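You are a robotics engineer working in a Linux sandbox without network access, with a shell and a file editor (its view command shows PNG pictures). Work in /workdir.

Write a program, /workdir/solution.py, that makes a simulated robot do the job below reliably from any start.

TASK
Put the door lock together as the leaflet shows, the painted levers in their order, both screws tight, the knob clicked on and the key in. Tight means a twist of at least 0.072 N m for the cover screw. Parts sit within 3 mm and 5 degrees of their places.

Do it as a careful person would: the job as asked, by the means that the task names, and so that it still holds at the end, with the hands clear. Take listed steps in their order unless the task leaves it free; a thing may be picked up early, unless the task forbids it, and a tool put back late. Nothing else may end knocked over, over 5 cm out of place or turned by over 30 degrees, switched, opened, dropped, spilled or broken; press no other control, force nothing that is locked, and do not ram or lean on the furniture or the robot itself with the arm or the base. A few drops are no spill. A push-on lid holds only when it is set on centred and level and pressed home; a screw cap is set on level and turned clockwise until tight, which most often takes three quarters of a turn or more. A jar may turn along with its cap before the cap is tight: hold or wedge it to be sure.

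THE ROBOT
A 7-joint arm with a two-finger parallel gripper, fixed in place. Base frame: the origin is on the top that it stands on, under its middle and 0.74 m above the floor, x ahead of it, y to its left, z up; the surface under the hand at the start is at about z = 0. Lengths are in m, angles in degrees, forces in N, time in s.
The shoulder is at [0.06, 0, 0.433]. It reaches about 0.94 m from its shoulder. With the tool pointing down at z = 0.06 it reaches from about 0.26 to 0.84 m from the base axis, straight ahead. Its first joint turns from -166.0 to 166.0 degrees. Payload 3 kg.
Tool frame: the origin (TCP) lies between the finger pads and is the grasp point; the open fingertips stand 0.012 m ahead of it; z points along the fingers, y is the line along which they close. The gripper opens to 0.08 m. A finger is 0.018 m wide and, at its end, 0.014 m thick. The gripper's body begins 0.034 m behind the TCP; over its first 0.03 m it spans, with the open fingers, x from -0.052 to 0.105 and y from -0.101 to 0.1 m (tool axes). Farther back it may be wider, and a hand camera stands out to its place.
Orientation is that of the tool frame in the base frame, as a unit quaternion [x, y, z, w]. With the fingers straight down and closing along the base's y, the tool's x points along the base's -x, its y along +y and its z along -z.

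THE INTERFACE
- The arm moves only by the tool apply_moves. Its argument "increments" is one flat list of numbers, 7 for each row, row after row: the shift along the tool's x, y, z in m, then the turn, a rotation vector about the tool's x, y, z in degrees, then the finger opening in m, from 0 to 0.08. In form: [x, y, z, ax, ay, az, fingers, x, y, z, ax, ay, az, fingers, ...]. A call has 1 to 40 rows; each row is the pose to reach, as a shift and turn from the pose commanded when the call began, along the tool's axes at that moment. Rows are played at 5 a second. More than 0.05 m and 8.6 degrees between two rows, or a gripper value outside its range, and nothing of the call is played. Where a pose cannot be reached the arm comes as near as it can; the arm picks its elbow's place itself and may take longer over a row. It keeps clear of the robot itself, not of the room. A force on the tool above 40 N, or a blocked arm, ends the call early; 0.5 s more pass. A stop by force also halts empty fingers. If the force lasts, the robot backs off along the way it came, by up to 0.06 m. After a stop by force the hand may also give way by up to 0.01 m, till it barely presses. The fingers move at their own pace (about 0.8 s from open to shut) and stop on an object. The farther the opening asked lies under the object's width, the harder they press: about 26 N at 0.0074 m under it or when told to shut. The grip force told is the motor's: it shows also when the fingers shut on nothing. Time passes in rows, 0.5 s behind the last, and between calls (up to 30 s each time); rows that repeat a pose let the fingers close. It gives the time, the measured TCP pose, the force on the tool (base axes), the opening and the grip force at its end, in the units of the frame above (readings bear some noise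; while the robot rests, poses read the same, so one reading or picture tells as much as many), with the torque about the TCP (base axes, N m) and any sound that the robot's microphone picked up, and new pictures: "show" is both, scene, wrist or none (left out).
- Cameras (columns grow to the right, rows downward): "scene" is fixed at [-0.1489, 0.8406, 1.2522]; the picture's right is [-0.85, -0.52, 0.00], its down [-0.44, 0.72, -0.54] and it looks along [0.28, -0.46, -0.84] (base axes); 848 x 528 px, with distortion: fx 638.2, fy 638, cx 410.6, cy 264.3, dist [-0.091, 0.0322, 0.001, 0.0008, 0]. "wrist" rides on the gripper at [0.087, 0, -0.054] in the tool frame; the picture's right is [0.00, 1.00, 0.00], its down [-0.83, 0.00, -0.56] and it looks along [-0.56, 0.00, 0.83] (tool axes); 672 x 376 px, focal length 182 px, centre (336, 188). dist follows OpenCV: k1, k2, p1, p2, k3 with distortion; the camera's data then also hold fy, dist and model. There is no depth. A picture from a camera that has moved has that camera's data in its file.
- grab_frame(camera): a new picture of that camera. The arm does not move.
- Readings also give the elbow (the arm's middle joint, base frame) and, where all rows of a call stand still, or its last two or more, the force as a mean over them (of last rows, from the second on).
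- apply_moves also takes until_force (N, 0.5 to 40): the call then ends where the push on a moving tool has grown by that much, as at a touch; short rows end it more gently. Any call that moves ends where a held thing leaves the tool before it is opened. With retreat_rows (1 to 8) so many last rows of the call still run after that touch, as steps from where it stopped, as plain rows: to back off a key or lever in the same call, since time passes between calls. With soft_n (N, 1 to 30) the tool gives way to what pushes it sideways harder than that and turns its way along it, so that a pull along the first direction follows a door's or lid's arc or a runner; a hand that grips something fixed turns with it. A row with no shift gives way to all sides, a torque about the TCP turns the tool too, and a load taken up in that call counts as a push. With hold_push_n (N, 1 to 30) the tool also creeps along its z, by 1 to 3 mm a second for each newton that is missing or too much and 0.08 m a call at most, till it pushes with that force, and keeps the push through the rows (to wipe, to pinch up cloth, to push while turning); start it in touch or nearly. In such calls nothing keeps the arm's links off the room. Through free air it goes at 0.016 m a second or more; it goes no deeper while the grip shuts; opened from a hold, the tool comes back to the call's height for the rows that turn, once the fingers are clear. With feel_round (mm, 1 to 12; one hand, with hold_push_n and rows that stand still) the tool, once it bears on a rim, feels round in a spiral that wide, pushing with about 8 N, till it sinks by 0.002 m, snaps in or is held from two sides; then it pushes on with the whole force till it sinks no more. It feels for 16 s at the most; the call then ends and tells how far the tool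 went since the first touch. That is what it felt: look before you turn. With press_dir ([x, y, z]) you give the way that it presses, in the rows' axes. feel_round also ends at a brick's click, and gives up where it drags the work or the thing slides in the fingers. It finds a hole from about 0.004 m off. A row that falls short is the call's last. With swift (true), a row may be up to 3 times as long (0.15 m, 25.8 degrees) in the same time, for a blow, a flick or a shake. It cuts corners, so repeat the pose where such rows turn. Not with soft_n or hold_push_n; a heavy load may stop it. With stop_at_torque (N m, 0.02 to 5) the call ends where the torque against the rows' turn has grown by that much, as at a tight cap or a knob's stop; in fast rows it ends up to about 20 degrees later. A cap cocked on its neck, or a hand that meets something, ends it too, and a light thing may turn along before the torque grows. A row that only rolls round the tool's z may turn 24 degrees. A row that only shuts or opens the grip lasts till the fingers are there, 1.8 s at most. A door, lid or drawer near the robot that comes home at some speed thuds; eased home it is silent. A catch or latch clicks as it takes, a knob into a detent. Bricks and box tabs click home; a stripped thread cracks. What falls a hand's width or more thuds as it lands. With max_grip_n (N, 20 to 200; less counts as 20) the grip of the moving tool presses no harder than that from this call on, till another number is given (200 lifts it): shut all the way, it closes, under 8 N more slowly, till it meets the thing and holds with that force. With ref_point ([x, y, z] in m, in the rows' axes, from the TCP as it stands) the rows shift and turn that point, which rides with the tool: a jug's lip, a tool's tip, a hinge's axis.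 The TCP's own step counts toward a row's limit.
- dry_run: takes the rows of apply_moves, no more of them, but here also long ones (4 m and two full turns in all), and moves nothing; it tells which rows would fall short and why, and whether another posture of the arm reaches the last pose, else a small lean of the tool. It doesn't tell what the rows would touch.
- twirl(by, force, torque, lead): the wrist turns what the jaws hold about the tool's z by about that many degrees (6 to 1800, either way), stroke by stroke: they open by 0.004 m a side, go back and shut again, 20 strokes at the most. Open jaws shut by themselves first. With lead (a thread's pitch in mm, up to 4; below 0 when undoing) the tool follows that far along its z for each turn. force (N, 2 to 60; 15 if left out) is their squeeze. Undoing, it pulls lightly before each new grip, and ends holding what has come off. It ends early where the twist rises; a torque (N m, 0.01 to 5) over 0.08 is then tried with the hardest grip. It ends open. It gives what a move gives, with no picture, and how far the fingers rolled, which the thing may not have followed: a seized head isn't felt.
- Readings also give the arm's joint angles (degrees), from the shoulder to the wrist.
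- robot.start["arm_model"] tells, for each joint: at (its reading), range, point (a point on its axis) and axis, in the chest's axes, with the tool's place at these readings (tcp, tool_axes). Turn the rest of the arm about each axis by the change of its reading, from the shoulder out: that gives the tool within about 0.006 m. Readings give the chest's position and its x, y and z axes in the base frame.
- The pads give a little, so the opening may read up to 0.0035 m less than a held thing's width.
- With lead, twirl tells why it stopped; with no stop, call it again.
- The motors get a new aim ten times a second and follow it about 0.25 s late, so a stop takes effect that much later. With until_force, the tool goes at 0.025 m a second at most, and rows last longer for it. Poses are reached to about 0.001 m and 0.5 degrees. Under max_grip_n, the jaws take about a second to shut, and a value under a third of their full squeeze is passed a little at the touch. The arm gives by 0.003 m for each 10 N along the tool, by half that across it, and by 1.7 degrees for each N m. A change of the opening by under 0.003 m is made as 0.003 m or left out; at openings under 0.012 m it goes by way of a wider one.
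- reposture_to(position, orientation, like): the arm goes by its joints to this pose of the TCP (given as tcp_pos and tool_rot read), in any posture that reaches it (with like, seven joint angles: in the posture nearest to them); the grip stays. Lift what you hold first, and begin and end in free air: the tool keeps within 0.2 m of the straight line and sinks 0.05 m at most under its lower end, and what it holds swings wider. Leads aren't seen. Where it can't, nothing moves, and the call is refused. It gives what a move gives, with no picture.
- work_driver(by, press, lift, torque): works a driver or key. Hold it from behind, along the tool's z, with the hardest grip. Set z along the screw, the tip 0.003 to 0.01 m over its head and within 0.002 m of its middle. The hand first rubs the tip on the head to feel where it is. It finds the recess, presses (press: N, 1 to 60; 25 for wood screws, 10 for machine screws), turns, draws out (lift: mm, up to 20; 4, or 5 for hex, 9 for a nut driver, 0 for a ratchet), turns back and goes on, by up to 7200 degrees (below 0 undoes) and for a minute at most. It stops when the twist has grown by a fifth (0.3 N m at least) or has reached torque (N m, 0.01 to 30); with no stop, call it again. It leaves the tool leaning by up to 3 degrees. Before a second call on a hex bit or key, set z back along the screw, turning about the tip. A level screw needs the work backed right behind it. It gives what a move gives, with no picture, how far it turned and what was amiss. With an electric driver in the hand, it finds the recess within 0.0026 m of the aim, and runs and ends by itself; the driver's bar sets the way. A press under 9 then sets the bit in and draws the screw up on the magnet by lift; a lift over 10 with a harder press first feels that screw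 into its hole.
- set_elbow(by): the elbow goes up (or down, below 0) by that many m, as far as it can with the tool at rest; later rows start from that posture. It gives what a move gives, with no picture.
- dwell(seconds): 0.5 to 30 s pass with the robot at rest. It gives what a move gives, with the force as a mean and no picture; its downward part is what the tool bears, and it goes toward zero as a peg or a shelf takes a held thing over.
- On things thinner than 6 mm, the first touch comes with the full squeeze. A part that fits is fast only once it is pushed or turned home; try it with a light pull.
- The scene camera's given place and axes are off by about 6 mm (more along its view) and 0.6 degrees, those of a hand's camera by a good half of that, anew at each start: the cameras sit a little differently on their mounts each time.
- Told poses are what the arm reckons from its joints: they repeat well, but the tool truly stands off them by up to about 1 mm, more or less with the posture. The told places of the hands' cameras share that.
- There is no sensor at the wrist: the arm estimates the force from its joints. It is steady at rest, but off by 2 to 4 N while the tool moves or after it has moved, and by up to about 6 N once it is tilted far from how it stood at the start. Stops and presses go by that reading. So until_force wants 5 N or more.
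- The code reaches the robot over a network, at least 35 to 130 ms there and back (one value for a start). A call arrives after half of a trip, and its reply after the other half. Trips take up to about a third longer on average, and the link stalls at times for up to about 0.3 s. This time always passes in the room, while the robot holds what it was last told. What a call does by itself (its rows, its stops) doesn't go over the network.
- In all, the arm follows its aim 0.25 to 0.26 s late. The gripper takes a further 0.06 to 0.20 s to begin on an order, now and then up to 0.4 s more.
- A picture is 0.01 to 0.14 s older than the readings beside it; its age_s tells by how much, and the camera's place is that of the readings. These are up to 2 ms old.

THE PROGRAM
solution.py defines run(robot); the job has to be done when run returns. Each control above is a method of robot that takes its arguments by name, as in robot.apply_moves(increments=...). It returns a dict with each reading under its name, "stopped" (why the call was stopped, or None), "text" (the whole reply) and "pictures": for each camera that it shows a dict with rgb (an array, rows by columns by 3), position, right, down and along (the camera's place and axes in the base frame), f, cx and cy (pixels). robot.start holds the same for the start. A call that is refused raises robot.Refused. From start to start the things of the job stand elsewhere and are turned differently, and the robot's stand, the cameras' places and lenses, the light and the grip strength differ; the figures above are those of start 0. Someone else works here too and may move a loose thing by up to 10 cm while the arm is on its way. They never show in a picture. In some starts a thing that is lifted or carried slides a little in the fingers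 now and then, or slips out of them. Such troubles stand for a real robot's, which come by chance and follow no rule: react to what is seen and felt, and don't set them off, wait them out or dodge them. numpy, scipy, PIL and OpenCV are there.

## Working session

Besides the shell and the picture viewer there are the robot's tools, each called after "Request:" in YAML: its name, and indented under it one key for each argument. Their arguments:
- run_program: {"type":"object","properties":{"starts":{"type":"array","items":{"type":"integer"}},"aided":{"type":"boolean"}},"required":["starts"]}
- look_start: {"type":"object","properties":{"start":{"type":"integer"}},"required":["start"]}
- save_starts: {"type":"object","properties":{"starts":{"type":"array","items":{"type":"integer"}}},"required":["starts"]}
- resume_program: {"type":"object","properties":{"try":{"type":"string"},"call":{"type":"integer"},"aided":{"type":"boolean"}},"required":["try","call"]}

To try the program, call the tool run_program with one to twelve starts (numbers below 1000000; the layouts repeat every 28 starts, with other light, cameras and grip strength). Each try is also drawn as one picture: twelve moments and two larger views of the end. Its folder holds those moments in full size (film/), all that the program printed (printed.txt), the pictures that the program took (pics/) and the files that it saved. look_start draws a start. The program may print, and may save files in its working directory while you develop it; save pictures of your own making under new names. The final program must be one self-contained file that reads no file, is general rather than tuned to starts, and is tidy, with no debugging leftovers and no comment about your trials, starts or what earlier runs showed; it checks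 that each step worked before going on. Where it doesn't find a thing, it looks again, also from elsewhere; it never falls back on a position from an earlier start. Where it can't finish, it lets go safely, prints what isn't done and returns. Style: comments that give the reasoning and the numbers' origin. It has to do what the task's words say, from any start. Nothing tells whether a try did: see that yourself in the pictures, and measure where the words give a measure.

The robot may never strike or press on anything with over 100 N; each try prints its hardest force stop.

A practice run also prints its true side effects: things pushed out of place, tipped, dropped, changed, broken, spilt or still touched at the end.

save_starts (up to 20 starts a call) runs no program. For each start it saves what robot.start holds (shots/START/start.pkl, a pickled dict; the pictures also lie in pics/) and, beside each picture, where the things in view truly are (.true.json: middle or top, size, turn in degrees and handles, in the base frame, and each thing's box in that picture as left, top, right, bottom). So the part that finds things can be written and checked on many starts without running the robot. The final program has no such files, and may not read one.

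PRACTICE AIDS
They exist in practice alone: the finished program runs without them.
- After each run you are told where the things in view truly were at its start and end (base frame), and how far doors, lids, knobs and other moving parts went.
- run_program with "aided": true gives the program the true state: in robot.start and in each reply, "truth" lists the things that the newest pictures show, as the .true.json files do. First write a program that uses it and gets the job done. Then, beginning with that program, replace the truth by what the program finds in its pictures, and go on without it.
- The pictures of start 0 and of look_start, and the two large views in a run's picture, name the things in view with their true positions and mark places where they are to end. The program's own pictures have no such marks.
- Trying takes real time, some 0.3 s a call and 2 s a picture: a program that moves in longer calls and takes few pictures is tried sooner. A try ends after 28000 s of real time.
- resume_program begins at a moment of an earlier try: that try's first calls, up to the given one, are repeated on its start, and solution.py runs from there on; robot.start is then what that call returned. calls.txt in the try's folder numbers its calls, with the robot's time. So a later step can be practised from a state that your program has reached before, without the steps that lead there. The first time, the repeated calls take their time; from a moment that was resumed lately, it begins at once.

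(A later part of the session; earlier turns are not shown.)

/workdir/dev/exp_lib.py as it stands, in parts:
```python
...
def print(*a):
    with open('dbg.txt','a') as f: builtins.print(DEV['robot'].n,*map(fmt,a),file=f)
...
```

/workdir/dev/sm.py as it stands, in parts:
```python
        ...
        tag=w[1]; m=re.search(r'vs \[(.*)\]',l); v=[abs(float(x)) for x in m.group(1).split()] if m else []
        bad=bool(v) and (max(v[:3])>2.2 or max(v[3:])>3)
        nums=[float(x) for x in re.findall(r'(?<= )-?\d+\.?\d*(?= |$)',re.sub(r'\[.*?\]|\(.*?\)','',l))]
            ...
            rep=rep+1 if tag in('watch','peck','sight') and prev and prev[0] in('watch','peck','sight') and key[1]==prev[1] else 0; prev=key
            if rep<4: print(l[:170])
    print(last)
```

```bash
cd /workdir; python3 - <<'E'
s=open('dev/sm.py').read()
s=s.replace("        bad=bool(v)","        if v and 'screw' in l and max(v[:3])>25: v=[]; l=l[:m.start()]\n        bad=bool(v)")
s=s.replace("if rep<4: print(l[:170])","""l=re.sub(r'stopped in row \\d+: the force.*','40N',l)
            if tag=='plan': l=l[:l.rindex('[')]
            if rep<2 and tag!='touch' and not (tag=='shut' and 'cover' in l): print(l[:130])""").replace('max(v[:3])>2.2','max(v[:3])>2.6')
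open('dev/sm.py','w').write(s)
E
python3 dev/sm.py 019 6 7 11 13 19 22 26 | grep -v -e "plan cover" -e "dragged cover.*40N" -e "plan latch bolt [0-9]\.[0-9]* 8.0"
```

```text
== 6 layout 6
118 survey blue l:0.68 spring:0.76
199 plan red lever 32.77 25.4 39.4 [] True 
311 plan yellow lever 59.99 29.2 43.2 [] True 
429 standoff snib 0.03 vs [22 48 -0.9 -0.9 0]
429 snib: the snib is no longer where it was.
472 spring: the hand cannot get at the spring.
482 spring: the hand cannot get at the spring.
489 inspect spring 3 0.75 vs [3.3 -1.1 -0.4 2.3 0]
489 spring: the hand cannot get at the spring.
490 GAVE UP spring no way on with the spring
550 plan second screw 3.94 8.6 22.6 [] False 
759 GAVE UP cover no way on with the cover
761 Stopped: no way on with the cover. Not done: fit the cover, fit the first screw, fit the second screw, fit the keep, fit the k
527 FITTED latch bolt t=1453 cpu=96 sim=834 mem=262
== 7 layout 7
115 survey driver:0.75 spring:0.79
182 peck deadbolt (0, 0) 0.0 3.21 True vs [0.3 -1 0.8 0.9 0.3]
188 peck deadbolt (0.8, 0) 0.0 2.4 True vs [0.5 -0.5 0 1 0.2]
249 plan blue lever 13.01 0.0 0.0 [] None 
261 dragged blue lever [-0.6 0.2 3.8 0 0.2 0.1] None vs [-0.8 2 4.4 -0.7 -12]
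387 orange lever: the arm would come too near its own body.
394 plan orange lever 34.67 28.2 42.2 [] True 
492 watch spring 0.43 0.66 [0 0 -3.5 0 3.6 0] vs [0.6 -0.5 3.1 0.5 0]
499 watch spring 0.69 0.69 [0 0 0 0 0.1 0.1] vs [2 -1 3.2 -0.1 0]
607 peck cover (0, 0) 0.0 2.67 True vs [1 -1.1 -0.5 -0.1 -0.5]
614 check cover 0.8 1.48 [-0.2 0.7 1.6 1.6 0 0.3] vs [0.3 -0.6 -0.7 -0.1 0.6]
655 check cover 0.82 1.01 [0.8 -0.3 0.9 0 -0.1 0.4] vs [-0.1 0.2 -0.2 0.1 0.1]
751 twirl first screw None 1080.0 1.7
752 twirl first screw None 900.0 3.7
753 twirl first screw the twist at the wrist rose to the torque asked for 264.0 2.9
765 twirl second screw None 1080.0 2.1
766 twirl second screw None 1060.0 4.0
767 twirl second screw the twist at the wrist rose to the torque asked for 262.0 4.6
786 Traceback (most recent call last):
     2192, in late KeyboardInterrupt: watchdog
743 FITTED second screw t=2034 cpu=92 sim=1161 mem=258
== 11 layout 11
133 survey second:0.66
281 peck blue lever (0, 0) 0.0 3.12 True vs [-0.9 0.4 -0.2 0.2 -1.8]
492 check spring 0.46 3.26 [-1.5 -6.3 0 0 0 -179.4] vs [-6.2 4 -1.1 0.8 0]
499 inspect spring 3 0.77 vs [0 -1.3 -4.7 4 0]
499 spring: the hand cannot get at the spring.
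509 inspect spring 3 0.81 vs [-0.2 3 -2.9 -6 0]
509 spring: the hand cannot get at the spring.
518 inspect spring 3 0.76 vs [1.2 0.5 -3.5 6.9 0]
518 spring: the hand cannot get at the spring.
519 GAVE UP spring no way on with the spring
557 peck latch bolt (0, 0) 0.0 9.43 True vs [-0.2 0.6 0.8 0.2 0.2]
590 plan first screw 4.58 8.6 22.6 [] False 
634 inspect second screw 3 0.61 vs [3.8 7.3 0.5 0 34.7]
634 plan second screw 7.9 0.0 0.0 [] None 
643 dragged second screw [-1.8 -0.2 -1.1 -0.1 -0.1 0.1] None vs [3.5 3.8 -1.5 0 12.7]
657 inspect second screw 3 0.64 vs [2.8 7.2 -2.5 0 2.1]
657 plan second screw 97.3 8.6 22.6 [] False 
664 standoff second screw 0.48 vs [3.4 7.5 -2.5 0 2.1]
668 shut second screw 15.1 8.6 30.6
669 cover: the fingers did not shut on the second screw.
689 inspect second screw 3 0.69 vs [-0.5 0.6 0.1 0 2.6]
689 plan second screw 26.05 8.6 22.6 [] False 
740 inspect keep 3 1.24 vs [0.2 1 -0.7 -180 0]
740 plan keep 4.94 30.8 44.8 [] False 
746 standoff keep 0.88 vs [0.8 1.1 -0.7 180 0]
750 held keep 0.88 vs [1.1 0.9 -0.7 -180 0.1]
753 watch keep 0.88 0.88 [0 0 0.1 0 -0.1 0] vs [0.3 0.9 -0.6 -179.9 0]
757 watch keep 0.92 0.92 [0 0 -0.1 0 0.1 0] vs [0.2 1.3 -0.5 180 0.2]
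855 GAVE UP cover no way on with the cover
857 Stopped: no way on with the cover. Not done: fit the cover, fit the first screw, fit the second screw, fit the keep, fit the k
564 FITTED latch bolt t=1472 cpu=82 sim=856 mem=245
== 13 layout 13
200 peck deadbolt (0, 0) 0.0 1.91 True vs [-0.1 -0.4 1 0.9 -0.8]
357 watch yellow lever 0.51 0.77 [0 -0.1 2.4 0 1.1 -0.3] vs [-0.7 0.5 -0.2 -0.2 -0.2]
453 peck orange lever (0, 0) 0.0 2.38 True vs [0.2 0.5 0.8 -0.2 0.1]
524 peck spring (0, 0) 0.0 2.72 True vs [0.2 0.3 0.3 -0.1 0]
531 check spring 0.35 2.93 [-1.8 -5.6 0 0 0 -179.6] vs [-5.4 2.1 -0.3 0.4 0]
540 inspect spring 3 0.82 vs [-1.8 1.5 -5.4 7.6 0]
540 spring: the hand cannot get at the spring.
548 inspect spring 3 0.8 vs [0 1.3 -3.5 -1.7 0]
548 spring: the hand cannot get at the spring.
556 inspect spring 3 0.79 vs [1 1.7 -2.3 -3.5 0]
556 spring: the hand cannot get at the spring.
557 GAVE UP spring no way on with the spring
594 peck latch bolt (0, 0) 0.0 20.09 True vs [-0.1 -0.2 0.4 0 0.1]
600 peck latch bolt (0.8, 0) 0.0 0.42 False vs [0.1 -0.1 -0.3 0.2 0.2]
666 sight 0.0 [0.2 0 0 0 0 0]
668 peck cover (0, 0) 0.0 3.83 True vs [-0.1 0.3 -0.1 -0.1 -0.5]
672 sight 0.0 [0.2 0 0 0 0 0]
674 peck cover (0.8, 0) 0.0 1.04 True vs [0.1 -0.7 -0.3 0.3 0]
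681 check cover 0.79 0.76 [0.7 -0.1 0.6 -0.1 -0.2 0.4] vs [-0.1 -0.2 -0.6 0.3 0.2]
711 peck first screw (0, 0) 0.0 4.32 True vs [0.2 -0.3 0 0 -0.8]
717 peck first screw (0.8, 0) 0.0 4.32 True vs [0.2 -0.4 0.1 0 0.3]
777 twirl first screw None 980.0 1.7
778 twirl first screw None 900.0 2.6
779 twirl first screw the twist at the wrist rose to the torque asked for 293.0 3.9
789 twirl second screw None 1080.0 1.6
790 twirl second screw None 1080.0 3.8
791 twirl second screw the twist at the wrist rose to the torque asked for 64.0 4.1
855 Traceback (most recent call last):
     2192, in late KeyboardInterrupt: watchdog
832 FITTED keep t=2659 cpu=95 sim=1573 mem=247
== 19 layout 19
121 survey latch :0.6 spring:0.77
234 watch red lever 0.45 0.75 [0.1 -0.1 4 0 0.4 0] vs [-0.4 -0.3 -1.2 -0.1 -0.7]
238 peck red lever (0, 0) 0.0 6.5 True vs [-0.5 -1.4 -1.1 0 -8.9]
325 peck blue lever (0, 0) 0.0 2.2 True vs [0.3 0.6 0.3 0.4 0.3]
517 watch spring 0.56 0.69 [0 0.1 2.8 0 3.1 0.4] vs [-0.3 -0.5 -0.5 -0.3 0]
521 peck spring (0, 0) 0.0 13.19 True vs [-0.1 -1.1 -1.4 0 0]
552 check spring 0.35 3.19 [-2.1 -6 0 0 0 179] vs [-5.1 1.8 -0.6 -2.1 0]
562 inspect spring 3 0.8 vs [0.5 1.4 -4.1 2.7 0]
562 spring: the hand cannot get at the spring.
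639 plan second screw 4.1 8.6 22.6 [] False 
687 plan keep 12.26 30.8 44.8 [] False 
738 plan keep 10.81 30.8 44.8 [] False 
832 plan keep 10.8 30.8 44.8 [] False 
850 watch keep 0.44 0.93 [0.2 -0.1 3 0.1 -0.1 0] vs [0.6 0.4 0.3 0 -1.8]
879 plan keep 10.65 30.8 44.8 [] False 
923 plan keep 10.97 30.8 44.8 [] False 
963 plan keep 10.83 30.8 44.8 [] False 
985 GAVE UP cover no way on with the cover
987 Stopped: no way on with the cover. Not done: fit the cover, fit the first screw, fit the second screw, fit the keep, fit the k
614 FITTED latch bolt t=1576 cpu=94 sim=954 mem=260
== 22 layout 22
132 survey driver:0.74
161 peck follower (0, 0) 0.0 3.27 True vs [0 0.1 0.3 -1 0.1]
167 peck follower (0.8, 0) 0.0 4.59 True vs [-0.6 -0.4 0.5 -0.6 0.4]
199 follower: the follower would not go into its seat.
273 peck deadbolt (0, 0) 0.0 18.51 True vs [-0.1 -0.2 0 0.3 -0.6]
279 peck deadbolt (0.8, 0) 0.0 19.85 True vs [-0.9 -0.1 0.3 -0.1 -0.9]
394 peck yellow lever (0, 0) 0.0 2.01 True vs [-0.6 0.4 0.3 0.2 -0.9]
561 watch spring 0.53 0.64 [0 0 -1.2 0 3.1 0.1] vs [-1.5 -0.8 1.2 0.7 0]
578 check spring 0.36 2.92 [-2 -5.5 0 0 0 -179.8] vs [-5.8 2 -0.6 0.3 0]
585 inspect spring 3 0.79 vs [0 0.3 -3.6 2.3 0]
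585 spring: the hand cannot get at the spring.
592 inspect spring 3 0.8 vs [-0.3 0.6 -3.5 3.1 0]
592 spring: the hand cannot get at the spring.
605 spring: the hand cannot get at the spring.
606 GAVE UP spring no way on with the spring
661 dragged cover [-1.3 -0.6 -0.2 0.2 -0.1 -0.1] None vs [0.3 -4.3 -0.6 1.4 0]
706 peck cover (0, 0) 0.0 3.61 True vs [-0.2 0.4 -0.5 0 -0.5]
712 peck cover (0.8, 0) 0.0 3.29 True vs [0.1 -0.2 0 0.3 0]
731 check cover 0.81 0.96 [0.1 0.8 0.7 0.1 0 0] vs [-0.7 -0.9 -0.6 0.1 0.1]
804 peck second screw (0, 0) 0.0 6.0 True vs [-0.5 2.1 -1.6 0 -0.7]
810 peck second screw (0.8, 0) 0.0 6.09 True vs [-0.1 2.1 -1.7 0 -1.7]
842 second screw: the second screw would not go into its seat.
850 watch second screw 0.42 0.42 [0 0 -0.1 0 0 0] vs [1.2 0.8 -1.4 0 -3.8]
861 plan second screw 25.13 8.6 22.6 [] False 
894 plan second screw 34.4 8.6 22.6 [] False 
914 watch second screw 0.47 0.7 [0 0 1.5 0 0 0] vs [-0.1 -0.4 -1.3 0 -1.1]
926 inspect second screw 3 0.71 vs [0.6 -1.5 0.6 0 2.9]
926 plan second screw 25.29 8.6 22.6 [] False 
958 inspect second screw 3 0.67 vs [-0.5 0.1 0.6 0 2.7]
958 plan second screw 35.73 8.6 22.6 [] False 
991 inspect second screw 3 0.68 vs [-0.1 -0.8 0.8 0 0.6]
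991 plan second screw 23.59 8.6 22.6 [] False 
1024 inspect second screw 3 0.68 vs [0 0 0.9 0 0.1]
1024 plan second screw 34.72 8.6 22.6 [] False 
1036 held second screw 0.32 vs [-0.9 -1.5 -0.1 0 0.1]
1057 inspect second screw 3 0.69 vs [-0.4 -0.6 1.1 0 -1.1]
1057 plan second screw 13.04 8.6 22.6 [] False 
1066 Traceback (most recent call last):
     2192, in late KeyboardInterrupt: watchdog
776 FITTED first screw t=2013 cpu=94 sim=1176 mem=249
== 26 layout 26
105 survey driver:0.74 blue l:0.72 green :0.79 orange:0.79 spring:0.67
177 peck deadbolt (0, 0) 0.0 3.61 True vs [0.1 0.1 1.1 0.8 -0.8]
183 peck deadbolt (0.8, 0) 0.0 9.96 True vs [0.2 0.2 1.7 -0.1 -0.9]
383 peck orange lever (0, 0) 0.0 2.05 True vs [0.4 -0.1 0.9 0.1 -1.7]
450 watch spring 0.47 0.59 [0 0 -1.4 0 2.9 -0.1] vs [0.8 0.9 1 0.7 0]
524 watch cover 0.24 0.41 [0 0 -3.9 0 -6.5 1] vs [5.8 -2.1 21.7 0 -20.4]
525 cover: the part slipped out of the fingers.
528 inspect cover 1 0.22 vs [25.7 15.6 -3 -93.5 -7]
568 inspect first screw 3 0.6 
584 inspect first screw 3 0.67 vs [0.9 -1 0 0 -0.3]
584 plan first screw 123.07 8.6 22.6 ['cover'] False 
591 down first screw [1.8 -0.2 -3.5 0.1 -0.1 0] 2 True
591 cover: the fingers met something beside the first screw.
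654 inspect first screw 3 0.6 vs [0.8 -1.2 -0.4 0 2.3]
675 inspect first screw 3 0.63 vs [0.9 -1.5 -0.2 0 1.2]
675 plan first screw 94.18 8.6 22.6 [] False 
720 inspect first screw 3 0.64 vs [0.2 -0.4 0 0 -0.9]
720 plan first screw 13.86 8.6 22.6 [] False 
728 standoff first screw 0.39 vs [0.3 -0.6 0 0 -0.9]
763 standoff first screw 0.02 
763 first screw: the first screw is no longer where it was.
777 inspect first screw 3 0.0 
794 inspect first screw 3 0.6 vs [-0.7 0.1 -0.3 0 1.3]
794 plan first screw 24.87 8.6 22.6 [] False 
806 watch first screw 0.37 0.49 [0 0 -3 0 0 0] vs [-0.4 -0.4 3 0 1.3]
812 watch first screw 0.45 0.45 [0 0.1 0.1 0 0 0] vs [-1.1 -2.9 1 0 1.9]
827 inspect first screw 3 0.63 
827 plan first screw 69.08 8.6 22.6 [] False 
841 watch first screw 0.33 0.45 [0 0 -3 0 0 0] vs [0.7 -0.7 3.2 0 -1.2]
850 watch first screw 0.39 0.39 [0 0 -0.1 0 0 0] vs [0.3 -0.7 3.3 0 -0.4]
863 inspect first screw 3 0.63 vs [0.4 -0.5 -0.3 0 1.9]
863 plan first screw 26.04 8.6 22.6 [] False 
897 inspect first screw 3 0.61 vs [0.7 -0.4 -0.3 0 1.9]
897 plan first screw 73.78 8.6 22.6 [] False 
932 inspect first screw 3 0.65 vs [0 0.1 -0.3 0 1.8]
932 plan first screw 24.79 8.6 22.6 [] False 
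967 inspect first screw 3 0.65 vs [0 -0.2 -0.4 0 3]
967 plan first screw 80.17 8.6 22.6 [] False 
987 watch first screw 0.45 0.59 [0 0 -1.6 0 0 0] vs [-0.4 -0.2 1.4 0 3.2]
991 GAVE UP first screw no way on with the first screw
1015 down second screw [0.6 -0.6 2.2 -0.2 0.1 -0.1] 2 False
1021 Traceback (most recent call last):
     2192, in late KeyboardInterrupt: watchdog
992 FITTED first screw t=2638 cpu=151 sim=1641 mem=242
```

```bash
cd /workdir; cat > dev/st.py <<'E'
import re,glob,collections,sys,numpy as np
np.set_printoptions(precision=2,suppress=True,linewidth=150)
D=collections.defaultdict(list); P=collections.defaultdict(list); I=collections.defaultdict(list)
for f in sorted(sum((glob.glob(f'/workdir/runs/{r}_start*/dbg.txt') for r in sys.argv[1:]),[])):
    for l in open(f):
        m=re.match(r'\d+ check ([a-z ]+) ([\d.]+) ([\d.]+) \[(.*?)\]',l)
        if m and float(m[3])<1: D[m[1]].append([float(x) for x in m[4].split()])
        m=re.match(r'\d+ peck ([a-z ]+) [(\[]0,? 0(?: 0)?[)\]] ([\d.]+) (-?[\d.]+)',l)
        if m: P[m[1]].append(round(float(m[3])))
        m=re.match(r'\d+ inspect ([a-z ]+) \d ([\d.]+) vs \[(.+?)\]',l)
        if m and float(m[2])>.8:
            v=[float(x) for x in m[3].split()]
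            if max(map(abs,v[:3]))<6: I[m[1]].append(v[2])
for k in P: print(k[:9],len(D[k]),*((np.median(D[k],0)[[0,1,2,5]],np.std(D[k],0)[[0,1,5]]) if D[k] else ()),'z',np.median(I[k]).round(1),np.std(I[k]).round(1),*P[k])
E
python3 dev/st.py 018 019; sed -n '/^626 /,/^628 /p;/^752 /,/^753 /p' runs/019_start0/trace.txt | cut -c1-420;  grep -h "peck deadbolt" runs/019_start{2,5,22,26,7}/dbg.txt | awk '{printf "%s%s %s | ", $4,$5,$7}'; echo; grep -h "plan deadbolt" runs/019_start*/dbg.txt | sed 's/.*True//' | tr '\n' ' '
```

```text
follower 14 [ 0.1  -0.05  0.2   0.25] [0.22 0.24 0.59] z 0.7 0.4 4 1 4 1 1 0 0 1 1 1 3 0 0 1 1 1
deadbolt 13 [0.1 0.  0.5 0. ] [0.49 0.33 0.22] z 0.4 0.4 1 1 18 2 1 2 2 1 8 2 19 4 19 2 3
red lever 14 [-0.25 -0.05  0.1   0.  ] [0.26 0.27 0.25] z 0.6 0.4 2 2 3 2 1 3 2 6 -1 2 2 2 0 2
blue leve 14 [-0.4 -0.1 -0.1  0.1] [0.41 0.31 0.28] z 0.6 0.4 2 2 0 2 1 3 2 2 0 1 1 10 -1 2 2
yellow le 13 [ 0.   0.1 -0.1  0.1] [0.3  0.28 0.25] z 0.6 0.3 2 2 2 1 2 2 -1 1 2 2 1 2 2
green lev 14 [-0.15  0.    0.1   0.4 ] [0.28 0.21 0.44] z 0.6 0.3 2 2 2 2 1 3 2 3 2 2 2 2 2 1
orange le 14 [ 0.   -0.15 -0.05  0.15] [0.35 0.3  0.31] z 0.6 0.3 0 1 2 0 0 2 2 -1 1 2 2 0 0 1
snib 13 [-0.1  0.5  0.1 -0.1] [0.31 0.39 0.64] z -0.4 0.3 19 1 0 0 18 1 0 0 2 0 -1 1 0 1
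spring 5 [-0.1  0.   0.1  0.4] [0.44 0.32 0.36] z -0.4 1.6 1 1 10 4 4 3 13 4 3 3 1 14
latch bol 11 [0.1 0.  0.4 0.2] [0.78 0.2  0.22] z -0.1 0.5 1 1 21 9 20 9 16 1 1 8 20 6 1
cover 5 [ 0.1 -0.1  0.2  0. ] [0.33 0.53 0.17] z -0.6 0.3 2 1 4 4 1 1 3 1
first scr 4 [ -0.05  -0.05   0.1  -37.5 ] [ 0.19  0.41 96.63] z 0.0 0.6 3 2 4 1 5 0
second sc 4 [ 0.15 -0.25  0.05 45.  ] [ 0.51  0.33 48.02] z 0.0 0.9 2 0 6 0 1
keep 1 [-1.1  0.  -0.8  0. ] [0. 0. 0.] z -0.6 0.2 5
626 2.4s apply_moves {'increments': (6, [0.0, 0.0, 8.0, -0.0, -0.0, -0.0, 0.0]), 'until_force': 6} -> t=987.4 p=[0.23, -0.0686, 0.0148] F=[2.3, 0.4, -0.2] w=0.0 q=[8, 43, -12, 154, 153, 18, 46] stopped in row 6: the force on the tool passed its limit at 40 N (the readings are from after the stop); the commanded pose is now the measured one 
627 4.5s apply_moves {'increments': (35, [154.0, 184.1, -0.8, -0.0, -0.0, 0.0, 0.0]), 'hold_push_n': 8, 'press_dir': [0.001, 0.004, 1.0]} -> t=989.1 p=[0.2324, -0.072, 0.0155] F=[2.4, 0.3, -1.3] w=0.0 q=[7, 42, -12, 153, 152, 18, 46] stopped in row 6: the force on the tool passed its limit at 40 N (the readings are from after the stop); the commanded pose is now the measured one 
628 1.5s apply_moves {'increments': (3, [0.1, -0.1, -20.0, -0.0, 0.0, -0.0, 0.0])} -> t=990.3 p=[0.2315, -0.0722, 0.0348] F=[0.9, 0.5, -0.1] w=0.0 q=[7, 38, -12, 156, 151, 15, 46]  
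752 2.7s apply_moves {'increments': (6, [0.0, 0.0, 8.0, -0.0, -0.0, -0.0, 0.0]), 'until_force': 6} -> t=1198.6 p=[0.2342, -0.1022, 0.0147] F=[1.2, 0.2, 2.4] w=0.0 q=[-59, 42, 11, 151, -150, 15, -59] stopped in row 6: the force on the tool changed by as much as was asked; the commanded pose now lies on the row's line, as far along as the tool got 
753 18.6s apply_moves {'increments': (32, [141.9, 168.2, 0.0, 0.0, 0.0, -0.0, 0.0]), 'hold_push_n': 8, 'press_dir': [-0.0, -0.0, 1.0]} -> t=1205.5 p=[0.3092, -0.3073, 0.0149] F=[-1.5, 3.9, 9.7] w=0.0 q=[-44, 51, -13, 116, -142, -17, -69]  
(0,0) 7.55 | (0.8,0) 20.42 | (-0.8,0) 20.34 | (0,0.8) 4.93 | (0,-0.8) 19.57 | (1.6,0) 2.93 | (-1.6,0) 20.58 | (0,0) 1.57 | (0.8,0) 20.62 | (-0.8,0) 1.93 | (0,0.8) 3.16 | (0,-0.8) 2.45 | (1.6,0) 19.86 | (-1.6,0) 2.25 | (0,0) 19.38 | (0.8,0) 20.87 | (-0.8,0) 18.17 | (0,0.8) 19.81 | (0,-0.8) 19.48 | (1.6,0) 20.83 | (-1.6,0) 1.01 | (0,0) 18.51 | (0.8,0) 19.85 | (-0.8,0) 1.36 | (0,0) 3.61 | (0.8,0) 9.96 | (-0.8,0) 2.01 | (0,0) 3.21 | (0.8,0) 2.4 | (-0.8,0) 1.18 | 
 [44.5 0 18 0 0 -90]  [44.5 0 18 0 0 90]  [44.5 0 18 0 0 90]  [44.5 0 18 0 0 90]  [44.5 0 18 0 0 -90]  [44.5 0 18 0 0 90]  [44.5 0 18 0 0 -90]  [44.5 0 18 0 0 -90]  [44.5 0 18 0 0 90]  [44.5 0 18 0 0 -90]  [44.5 0 18 0 0 -90]  [44.5 0 18 0 0 90] 
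```

```bash
cd /workdir; ls; ls src dev runs | head -120; wc -l src/*.py; cat dev/mk.sh
```

```text
dev
pics
runs
shots
solution.py
src
start0
v
dev:
__pycache__
base0.py
calib0.pkl
calib0.py
calib1.pkl
cam.py
collect_main.py
ed.py
exp1.py
exp2.py
exp_lib.py
fit1.py
fit2.py
go_on.py
kin.py
ld.py
lg.py
lv.py
meas.py
mf.py
mfx.py
mk.sh
modelfit.py
mount14.pkl
nb.py
nc.py
rf.py
sheet.py
sm.py
smoke.py
st.py
sv.py
t.py
t2.py
t3.py
tp.py
view0.py

runs:
003_start1
004_start0
005_start0
006_start18
007_start0
007_start14
007_start16
007_start19
007_start23
008_start14
009_start14
010_start14
011_start14
012_start14
013_start18
013_start20
013_start3
013_start5
014_start0
014_start18
015_start0
015_start18
015_start5
015_start9
016_start14
017_start20
017_start21
017_start3
017_start4
017_start5
017_start7
017_start8
017_start9
018_start1
018_start10
018_start12
018_start17
019_start0
019_start11
019_start13
019_start19
019_start2
019_start22
019_start26
019_start5
019_start6
019_start7

src:
a_geometry.py
b_kinematics.py
c_shapes.py
d_parts.py
e_view.py
f_arm.py
g_search.py
h_bench.py
i_steps.py
j_plans.py
k_hand.py
l_job.py
   167 src/a_geometry.py
   182 src/b_kinematics.py
   189 src/c_shapes.py
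    85 src/d_parts.py
   166 src/e_view.py
   135 src/f_arm.py
   278 src/g_search.py
   216 src/h_bench.py
    62 src/i_steps.py
   235 src/j_plans.py
   217 src/k_hand.py
   185 src/l_job.py
  2117 total
#!/bin/sh
# usage: mk.sh extra files...
cd /workdir; for f in src/[a-z]_*.py "$@"; do cat $f; echo; echo; done > solution.py; python3 -c "import time;t=time.time();import solution;print(time.time()-t)"
```

```bash
cd /workdir; cat src/a_geometry.py src/d_parts.py src/i_steps.py
```

```text
from collections import namedtuple
from functools import lru_cache
from itertools import islice, product
from operator import itemgetter

import cv2
import numpy as np
from scipy.spatial import ConvexHull
from scipy.spatial.transform import Rotation

MM = 1e-3
X, Y, Z = np.eye(3)
first = itemgetter(0)


# ----------------------------------------------------------------------------
# Poses (4 x 4 matrices; metres and degrees)
# ----------------------------------------------------------------------------

def rot(axis, degrees):
    """Rotation(s) about the x, y or z axis (0, 1, 2)."""
    a = np.radians(np.asarray(degrees, float))
    i, j = (axis + 1) % 3, (axis + 2) % 3
    R = np.zeros(a.shape + (3, 3))
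    R[..., axis, axis] = 1
    R[..., i, i] = R[..., j, j] = np.cos(a)
    R[..., j, i] = np.sin(a)
    R[..., i, j] = -np.sin(a)
    return R


def turn(vector):
    """Rotation(s) from rotation vectors in degrees."""
    return Rotation.from_rotvec(vector, degrees=True).as_matrix()


def turn_of(R):
    """Rotation vector(s) in degrees."""
    return Rotation.from_matrix(R[..., :3, :3]).as_rotvec(degrees=True)


def pose(position=(0, 0, 0), R=np.eye(3)):
    position = np.asarray(position, float)
    T = np.zeros(np.broadcast_shapes(position.shape[:-1], R.shape[:-2]) + (4, 4))
    T[..., :3, :3], T[..., :3, 3], T[..., 3, 3] = R, position, 1
    return T


def at(x=0, y=0, z=0, yaw=0):
    """A level pose given in millimetres."""
    return pose(np.array([x, y, z]) * MM, rot(2, yaw))


def raised(T, height):
    """A pose so many mm higher; a stack of poses for several heights."""
    return pose(np.multiply.outer(height, Z) * MM) @ T


def inv(T):
    return np.linalg.inv(T)


def carry(T, points):
    """Points (n x 3) carried by one pose or a stack of poses."""
    return points @ np.swapaxes(T[..., :3, :3], -1, -2) + T[..., None, :3, 3]


def spot(T, point):
    """One point carried by a pose."""
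    return T[..., :3, :3] @ point + T[..., :3, 3]


def length(v):
    return np.sqrt(np.einsum('...i,...i->...', v, v))


def unit(v):
    return v / np.maximum(length(v), 1e-12)[..., None]


def wrap(degrees, period=360):
    return (degrees + period / 2) % period - period / 2


def yaw_of(T):
    return np.degrees(np.arctan2(T[..., 1, 0], T[..., 0, 0]))


def tilt_of(T):
    return np.degrees(np.arccos(np.clip(T[..., 2, 2], -1, 1)))


def between(A, B, fractions):
    """Poses on the straight way from A to B."""
    f = np.asarray(fractions, float)[:, None]
    D = inv(A) @ B
    return A @ pose(f * D[:3, 3], turn(f * turn_of(D)))


def along(corners, step):
    """Poses at most a step apart on the straight ways from corner to corner."""
    legs = [between(A, B, np.linspace(0, 1, int(length((B - A)[:3, 3]) / step) + 2)[1:])
            for A, B in zip(corners, corners[1:])]
    return np.concatenate([[corners[0]], *legs])


def grid(*axes):
    """Every combination of the given values, one per row."""
    return np.stack(np.meshgrid(*axes, indexing='ij'), -1).reshape(-1, len(axes)).astype(float)


def nudge(motion):
    """Small motion(s), in mm and degrees, as pose(s)."""
    return pose(motion[..., :3] * MM, turn(motion[..., 3:]))


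Block = namedtuple('Block', 'T half round bounds')


def block(T, low, high, round_=False):
    """An obstacle: the box, or upright cylinder, between two corners (mm) in frame T."""
    T, half = T @ pose(np.add(low, high) * MM / 2), np.subtract(high, low) * MM / 2
    extent = np.abs(T[:3, :3]) @ half
    return Block(T, half, round_, (T[:3, 3] - extent).tolist() + (T[:3, 3] + extent).tolist())


def slab(height):
    return block(np.eye(4), (-3000, -3000, -200), (3000, 3000, height))


def around(point, radius):
    """The area within so many mm of a point."""
    return block(pose(point * [1, 1, 0]), (-radius, -radius, -100), (radius, radius, 400), True)


def nearby(blocks, points, margin):
    (x0, y0, z0), (x1, y1, z1) = (points.min(0) - margin).tolist(), (points.max(0) + margin).tolist()
    return [b for b in blocks if b.bounds[0] < x1 and b.bounds[1] < y1 and b.bounds[2] < z1
            and b.bounds[3] > x0 and b.bounds[4] > y0 and b.bounds[5] > z0]


def gap(points, radii, blocks, horizon=0.04):
    """Least distance (up to the horizon) between spheres (... x n x 3) and blocks; negative where they overlap."""
    best = np.full(points.shape[:-2], horizon)
    if not points.size:
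        return best
    flat = np.ascontiguousarray(points.reshape(-1, 3).T, np.float32)
    for T, half, round_, _ in nearby(blocks, flat.T, horizon + np.max(radii)):
        R = T[:3, :3].T.astype(np.float32)
        d = np.abs(R @ flat - (R @ T[:3, 3:]).astype(np.float32))
        if round_:
            d[0], d[1] = np.sqrt(d[0] * d[0] + d[1] * d[1]), -1
        d -= half[:, None].astype(np.float32)
        outside = np.maximum(d, 0)
        d = np.sqrt((outside * outside).sum(0)) + np.minimum(d.max(0), 0)
        best = np.minimum(best, (d.reshape(points.shape[:-1]) - radii).min(-1))
    return best


def shadowed(eye, points, blocks):
    """Which points (n x 3) the blocks hide from an eye."""
    hidden = np.zeros(len(points), bool)
    for T, half, *_ in nearby(blocks, np.r_[points, [eye]], 0):
        origin, rays = (eye - T[:3, 3]) @ T[:3, :3], T[:3, :3].T @ (points - eye).T + 1e-12
        a, b = (-half - origin)[:, None] / rays, (half - origin)[:, None] / rays
        hidden |= np.maximum(np.minimum(a, b).max(0), 0) < np.minimum(np.maximum(a, b).min(0), 1)
    return hidden
# ----------------------------------------------------------------------------
# The things of the job, measured from close pictures (mm). Each stands on z = 0
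# of its frame and is turned as it sits in the case: x toward the keep, y toward
# the snib.
# ----------------------------------------------------------------------------

BOARD, FLOOR, RIM = 22, 25, 45
SPINDLE_AXIS, KEY_AXIS, PIVOT = (14, 16), (5, -42), (-46, -14)
POSTS = ((-62, 18), (60, 16))


def ring(outer, inner, z0, z1, x=0, y=0):
    return prism(circle(outer, x, y), z0, z1, [circle(inner, x, y)])


def case_solids():
    walls = [(-80, -77, -65, 65), (-77, 80, -65, -62), (-77, 21.6, 62, 65), (42.4, 80, 62, 65),
             (77, 80, -62, -30), (77, 80, 2, 31), (77, 80, 53, 62)]
    ribs = [(-24, -12, -3.5, -0.3), (-24, -12, -27.7, -24.5), (-33.8, -30.7, -22, -6), (-33, -13, 31.6, 34.5),
            (-33, -13, 49.5, 52.4), (28, 40, 34.5, 37.5), (28, 40, 46.5, 49.5)]
    return ([box(-104.4, 127.6, -91.6, 91.6, 0, BOARD), box(-80, 80, -65, 65, BOARD, FLOOR),
             box(80, 115.5, -71.3, 71.3, BOARD, FLOOR), box(16, 48, 65, 78, BOARD, FLOOR),
             box(-46.5, -42, 34.5, 49.5, FLOOR, 39),
             ring(11, 7.3, FLOOR, 28, *SPINDLE_AXIS), ring(5.5, 3.5, FLOOR, 28, *KEY_AXIS),
             lathe([(7.5, FLOOR), (7.5, 29)], *PIVOT), lathe([(3.5, 29), (3.5, 41.8), (1.8, RIM)], *PIVOT)]
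            + [box(*wall, FLOOR, RIM) for wall in walls] + [box(*rib, FLOOR, 28.8) for rib in ribs]
            + [ring(6.5, 2.8, FLOOR, RIM, *post) for post in POSTS]
            + [lathe([(3, FLOOR), (3, 38.5), (1.6, 41)], 101, y) for y in (-63, 63)]
            + [lathe([(4.5, BOARD), (4.5, 23.5)], x, y) for x in (-94, 117.3) for y in (-81.4, 81.4)])


def lever(colour, belly):
    """A lever about its pivot hole; the five differ in how far the belly bulges."""
    outline = [(-10, -7), (-7, -10), (22.5, -10), (35, -belly), (65, -belly), (74.5, -12), (92, -12), (92, 12),
               (10, 12), (-7, 10), (-10, 7)]
    return Thing(colour, [prism(outline, 0, 2.4, [circle(4.1), rectangle(60, 68, -7.2, 7.2), rectangle(72, 80, -4.3, 4.3)]),
                          mark(rectangle(8, 56, -9.2, 11), 2.4)], ((9, -9, 2.4), (55, 9, 2.4)))


def knob_solids():
    rings = ((20, 11.6, 26), (25.9, 16.1, 30), (27, 16.5, 40.4), (24.5, 13.4, 44), (18.1, 10, 47.7))
    return [lathe([(11, 0), (11, 26)]), loft([level(circle(1) * [a, b], z) for a, b, z in rings])]


UPRIGHT, LEAFLET_LEAN = np.eye(3), rot(0, 60)
HALVES, QUARTERS, ALL_ROUND = (rot(2, np.arange(0, 360, step)) for step in (180, 90, 15))
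SCREW = Thing('grey', [lathe([(2.3, 0), (2.3, 12)]), lathe([(4.3, 12), (4.3, 14.5), (3.3, 16)])],
              spacing=1, spins=2, twins=ALL_ROUND)
THINGS = {
    'stand': Thing('grey', [box(-200, 160, -200, 200, 70, 100), lathe([(115, 0), (115, 70)], sides=40)],
                   None, UPRIGHT, 4),
    'case': Thing('grey', case_solids(), ((-75, -60, 25), (112, 60, 27)), UPRIGHT),
    'leaflet': Thing('grey', [box(-210, 210, 0, 305, -1, 0)], ((-208, 2, 0), (208, 303, 0)), LEAFLET_LEAN, 4),
    'drivers': Thing('green', [box(-95, 95, -35, 35, 0, 70), box(23, 63, -20, 20, 110, 224),
                               lathe([(14, 100), (14, 196)], -40.5, 0)], ((25, -17, 130), (60, 17, 224)), UPRIGHT, 4),
    'rack': Thing('wood', [box(-130, 130, -128, 128, 0, 6)]
                  + [box(x - 4, x + 4, -119, 119, 6, 14.8) for x in (-102, -42, 40, 100)], None, UPRIGHT, 4),
    'pin block': Thing('wood', [box(-79, 79, -20, 20, 0, 22.6)], None, UPRIGHT, 2),
    'cover': Thing('grey', [prism(rectangle(-80, 80, -65, 65), 0, 2.5,
                                  [circle(3.1, *POSTS[0]), circle(3.1, *POSTS[1]), circle(7.7, *SPINDLE_AXIS)]),
                            box(-57.2, -18.1, -33, -21, 2.5, 12.5), lathe([(13.8, 2.5), (13.8, 8.5)], 5, -46.5),
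                            mark(circle(4, *KEY_AXIS), 8.5), mark(rectangle(2.4, 7.6, -55.7, -45), 8.5)]),
    'keep': Thing('grey', [box(-15.4, 15.4, -71, 71, 21.5, 24), box(12.6, 15.4, -71, 71, 0, 21.5),
                           box(-15.4, 12.6, -71, -55, 0, 21.5), box(-15.4, 12.6, 55, 71, 0, 21.5)]),
    'red lever': lever('red', 13.4), 'blue lever': lever('blue', 15.3), 'green lever': lever('green', 14.3),
    'orange lever': lever('orange', 16.2), 'yellow lever': lever('yellow', 17.2),
    'latch bolt': Thing('grey', [box(-50.5, -43.4, -12, 10.6, 0, 15), box(-43.4, 12.7, -2, 6, 0, 13), moved(
        prism([(12.7, 0), (50.3, 0), (50.3, 2.8), (37.8, 17), (12.7, 17)], -12, 8), rot(0, 90))]),
    'deadbolt': Thing('brass', [box(-62, 26.8, -9.8, 9.8, 0, 3.1), box(26.8, 62.1, -14.8, 14.8, 0, 15.9),
                                lathe([(3, 3), (3, 15.8), (1.6, 19)], -2, 0)]),
    'knob': Thing('brass', knob_solids(), twins=HALVES),
    'rose': Thing('brass', [lathe([(20, 0), (20, 7.5), (17.3, 10)], sides=32), mark(circle(6.1), 10)],
                  spins=2, twins=ALL_ROUND),
    'snib': Thing('brass', [box(-14, 14, 2.3, 12.3, 0, 19), box(-9.3, 9.3, -3.2, 2.3, 0, 14),
                            box(-8, 8, -12.3, -3.2, 0, 14)]),
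    'follower': Thing('brass', [lathe([(6.8, 0), (6.8, 3.5)]), lathe([(10, 3.5), (10, 16.5)]),
                                box(-9, -2.2, 4, 20.5, 4, 14.6),
                                prism(circle(6.8), 16.5, 22.5, [rectangle(-4.3, 4.3, -4.3, 4.3)])]),
    'key': Thing('grey', [moved(prism(circle(13, 0, 59.7), -2.2, 2.2, [circle(5.6, 0, 62.4)]), rot(2, 90) @ rot(0, 90)),
                          lathe([(2.9, 0), (2.9, 48)]), box(-1.3, 1.3, -12.8, -2, 5, 18.2)]),
    'spindle': Thing('grey', [box(-4, 4, -4, 4, 0, 56)], twins=np.r_[QUARTERS, QUARTERS @ rot(0, 180)]),
    'spring': Thing('striped', [moved(lathe([(6.6, -17.2), (6.6, 17.2)]), rot(1, 90))], spins=0, twins=HALVES,
                    coils=[moved(lathe([(6.7, x), (6.7, x + 2)]), rot(1, 90)) for x in (-12, -1, 10)]),
    'first screw': SCREW, 'second screw': SCREW,
}
# ----------------------------------------------------------------------------
# The leaflet's steps (mm). A pinch is a point between two opposite faces, the
# direction across them, their distance, and how far under the point the
# fingertips reach; its cost ranks it among the others.
# ----------------------------------------------------------------------------

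Pinch = namedtuple('Pinch', 'point across width depth cost')

# seat: the part's pose in the case's frame. hover: the height over it at which the part still clears all.
# drop: the height from which it may be let go where the fingers do not fit in any deeper.
# facing: the side of the part that the hand camera should see. aside: where, from its seat, it is let go.
# slack: how far short it may stop and yet be past the rims that could hold it up.
Step = namedtuple('Step', 'seat hover drop pinches facing aside slack', defaults=[np.zeros(3), at(), 1.8])

ANY_WAY = rot(2, np.arange(0, 180, 15)) @ Y


def pinches(points, directions, width, depths, cost=0):
    """Every combination; later points and depths are worse."""
    return [Pinch(np.array(point) * MM, across, width * MM, depth * MM, cost + 2 * i + 6 * k)
            for i, point in enumerate(points) for across in directions for k, depth in enumerate(depths)]


def lever_step(number, name):
    """The levers lie 2.55 mm apart on the pivot's collar; they are held across the belly, near their centre."""
    low, high = THINGS[name].low[1] / MM, THINGS[name].high[1] / MM
    height = 29.4 + 2.55 * number
    return Step(at(*PIVOT, height), RIM + 4 - height, 3,
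                pinches([(x, (low + high) / 2, 1.2) for x in (38, 35, 42, 50, 58)], [Y], high - low, [3.2, 1.1]),
                -X, slack=2.8)


LEVERS = [colour + ' lever' for colour in ('red', 'blue', 'yellow', 'green', 'orange')]
SCREW_PINCHES = pinches([(0, 0, 13.5)], ANY_WAY, 8.6, [3, 1.5]) + pinches([(0, 0, 8)], [Z], 16, [1.5], 10)
STEPS = {
    'follower': Step(at(*SPINDLE_AXIS, FLOOR), 7, 0, pinches([(0, 0, 12.5)], ANY_WAY, 20, [4])
                     + pinches([(0, 0, 20.5)], ANY_WAY, 13.6, [3], 10), Y),
    'deadbolt': Step(at(32, -14, FLOOR), 24, 9, pinches([(44.5, 0, 11)], [X], 35.3, [5, 2])
                     + pinches([(34, 0, 11), (42, 0, 11)], [Y], 29.6, [5, 2])
                     + pinches([(16, 0, 1.6), (-20, 0, 1.6), (-50, 0, 1.6)], [Y], 19.6, [1.5], 30)),
    **{name: lever_step(number, name) for number, name in enumerate(LEVERS)},
    'snib': Step(at(32, 64.5, FLOOR), 24, 9, pinches([(0, 10.5, 13), (0, 7.3, 13)], [X], 28, [5, 2])
                 + pinches([(0, 0, 10)], [Y], 24.6, [4, 2])),
    # A finger just fails to fit between the spring and the wall; 3 mm farther in, the spring rolls into its groove.
    'spring': Step(at(-23, 42.2, 31.6), 24, 18, pinches([(x, 0, 0) for x in (0, 8, -8, 14, -14)], [Y], 13.2, [3.5, 2])
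                   + pinches([(0, 0, 0)], [X], 35, [3.5], 15), aside=at(-0.8, -3), slack=6),
    'latch bolt': Step(at(47, 40.3, FLOOR), 24, 9, pinches([(2.8, 2, 9), (-10, 2, 9), (-25, 2, 9)], [Y], 8, [4, 2])
                       + pinches([(22, -2, 12)], [Y], 20, [4, 2], 10)),
    'cover': Step(at(0, 0, RIM), 6, 0, pinches([(-29, -27, 7.5)], [Y], 12, [4])
                  + pinches([(-37.65, -27, 7.5)], [X], 39.1, [4], 25), slack=3),
    # Unscrewed, a screw stands on the start of its thread, 4.5 mm short of home.
    **{name: Step(at(*post, 40.5), 11, 2, SCREW_PINCHES) for name, post in zip(SCREWS, POSTS)},
    'keep': Step(at(100.8, 0, FLOOR), 25, 9, pinches([(0, y, 21) for y in (0, 20, -20, 45, -45)], [X], 30.8, [4, 2])),
    'key': Step(at(*KEY_AXIS, FLOOR), 33, 0, pinches([(0, 0, 57)], [X], 4.4, [7, 3])
                + pinches([(0, 0, 59.7)], [Y], 26, [6, 2], 15), -Y),
    'spindle': Step(at(*SPINDLE_AXIS, FLOOR), 27, 0, pinches([(0, 0, 46)], [X, Y], 8, [8, 3.5])
                    + pinches([(0, 0, 10)], [X, Y], 8, [3.5], 6)),
    'rose': Step(at(*SPINDLE_AXIS, 48), 37, 3, pinches([(0, 0, 4.5)], ANY_WAY, 40, [3])),
    'knob': Step(at(*SPINDLE_AXIS, 58), 27, 0, pinches([(0, 0, 35)], [Y], 33, [8, 4])
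                 + pinches([(0, 0, 35)], rot(2, [-12, 12]) @ Y, 34.5, [8, 4], 12)
                 + pinches([(0, 0, 36)], [X], 54, [8, 4], 15) + pinches([(0, 0, 14)], ANY_WAY, 22, [5], 25)),
}
```

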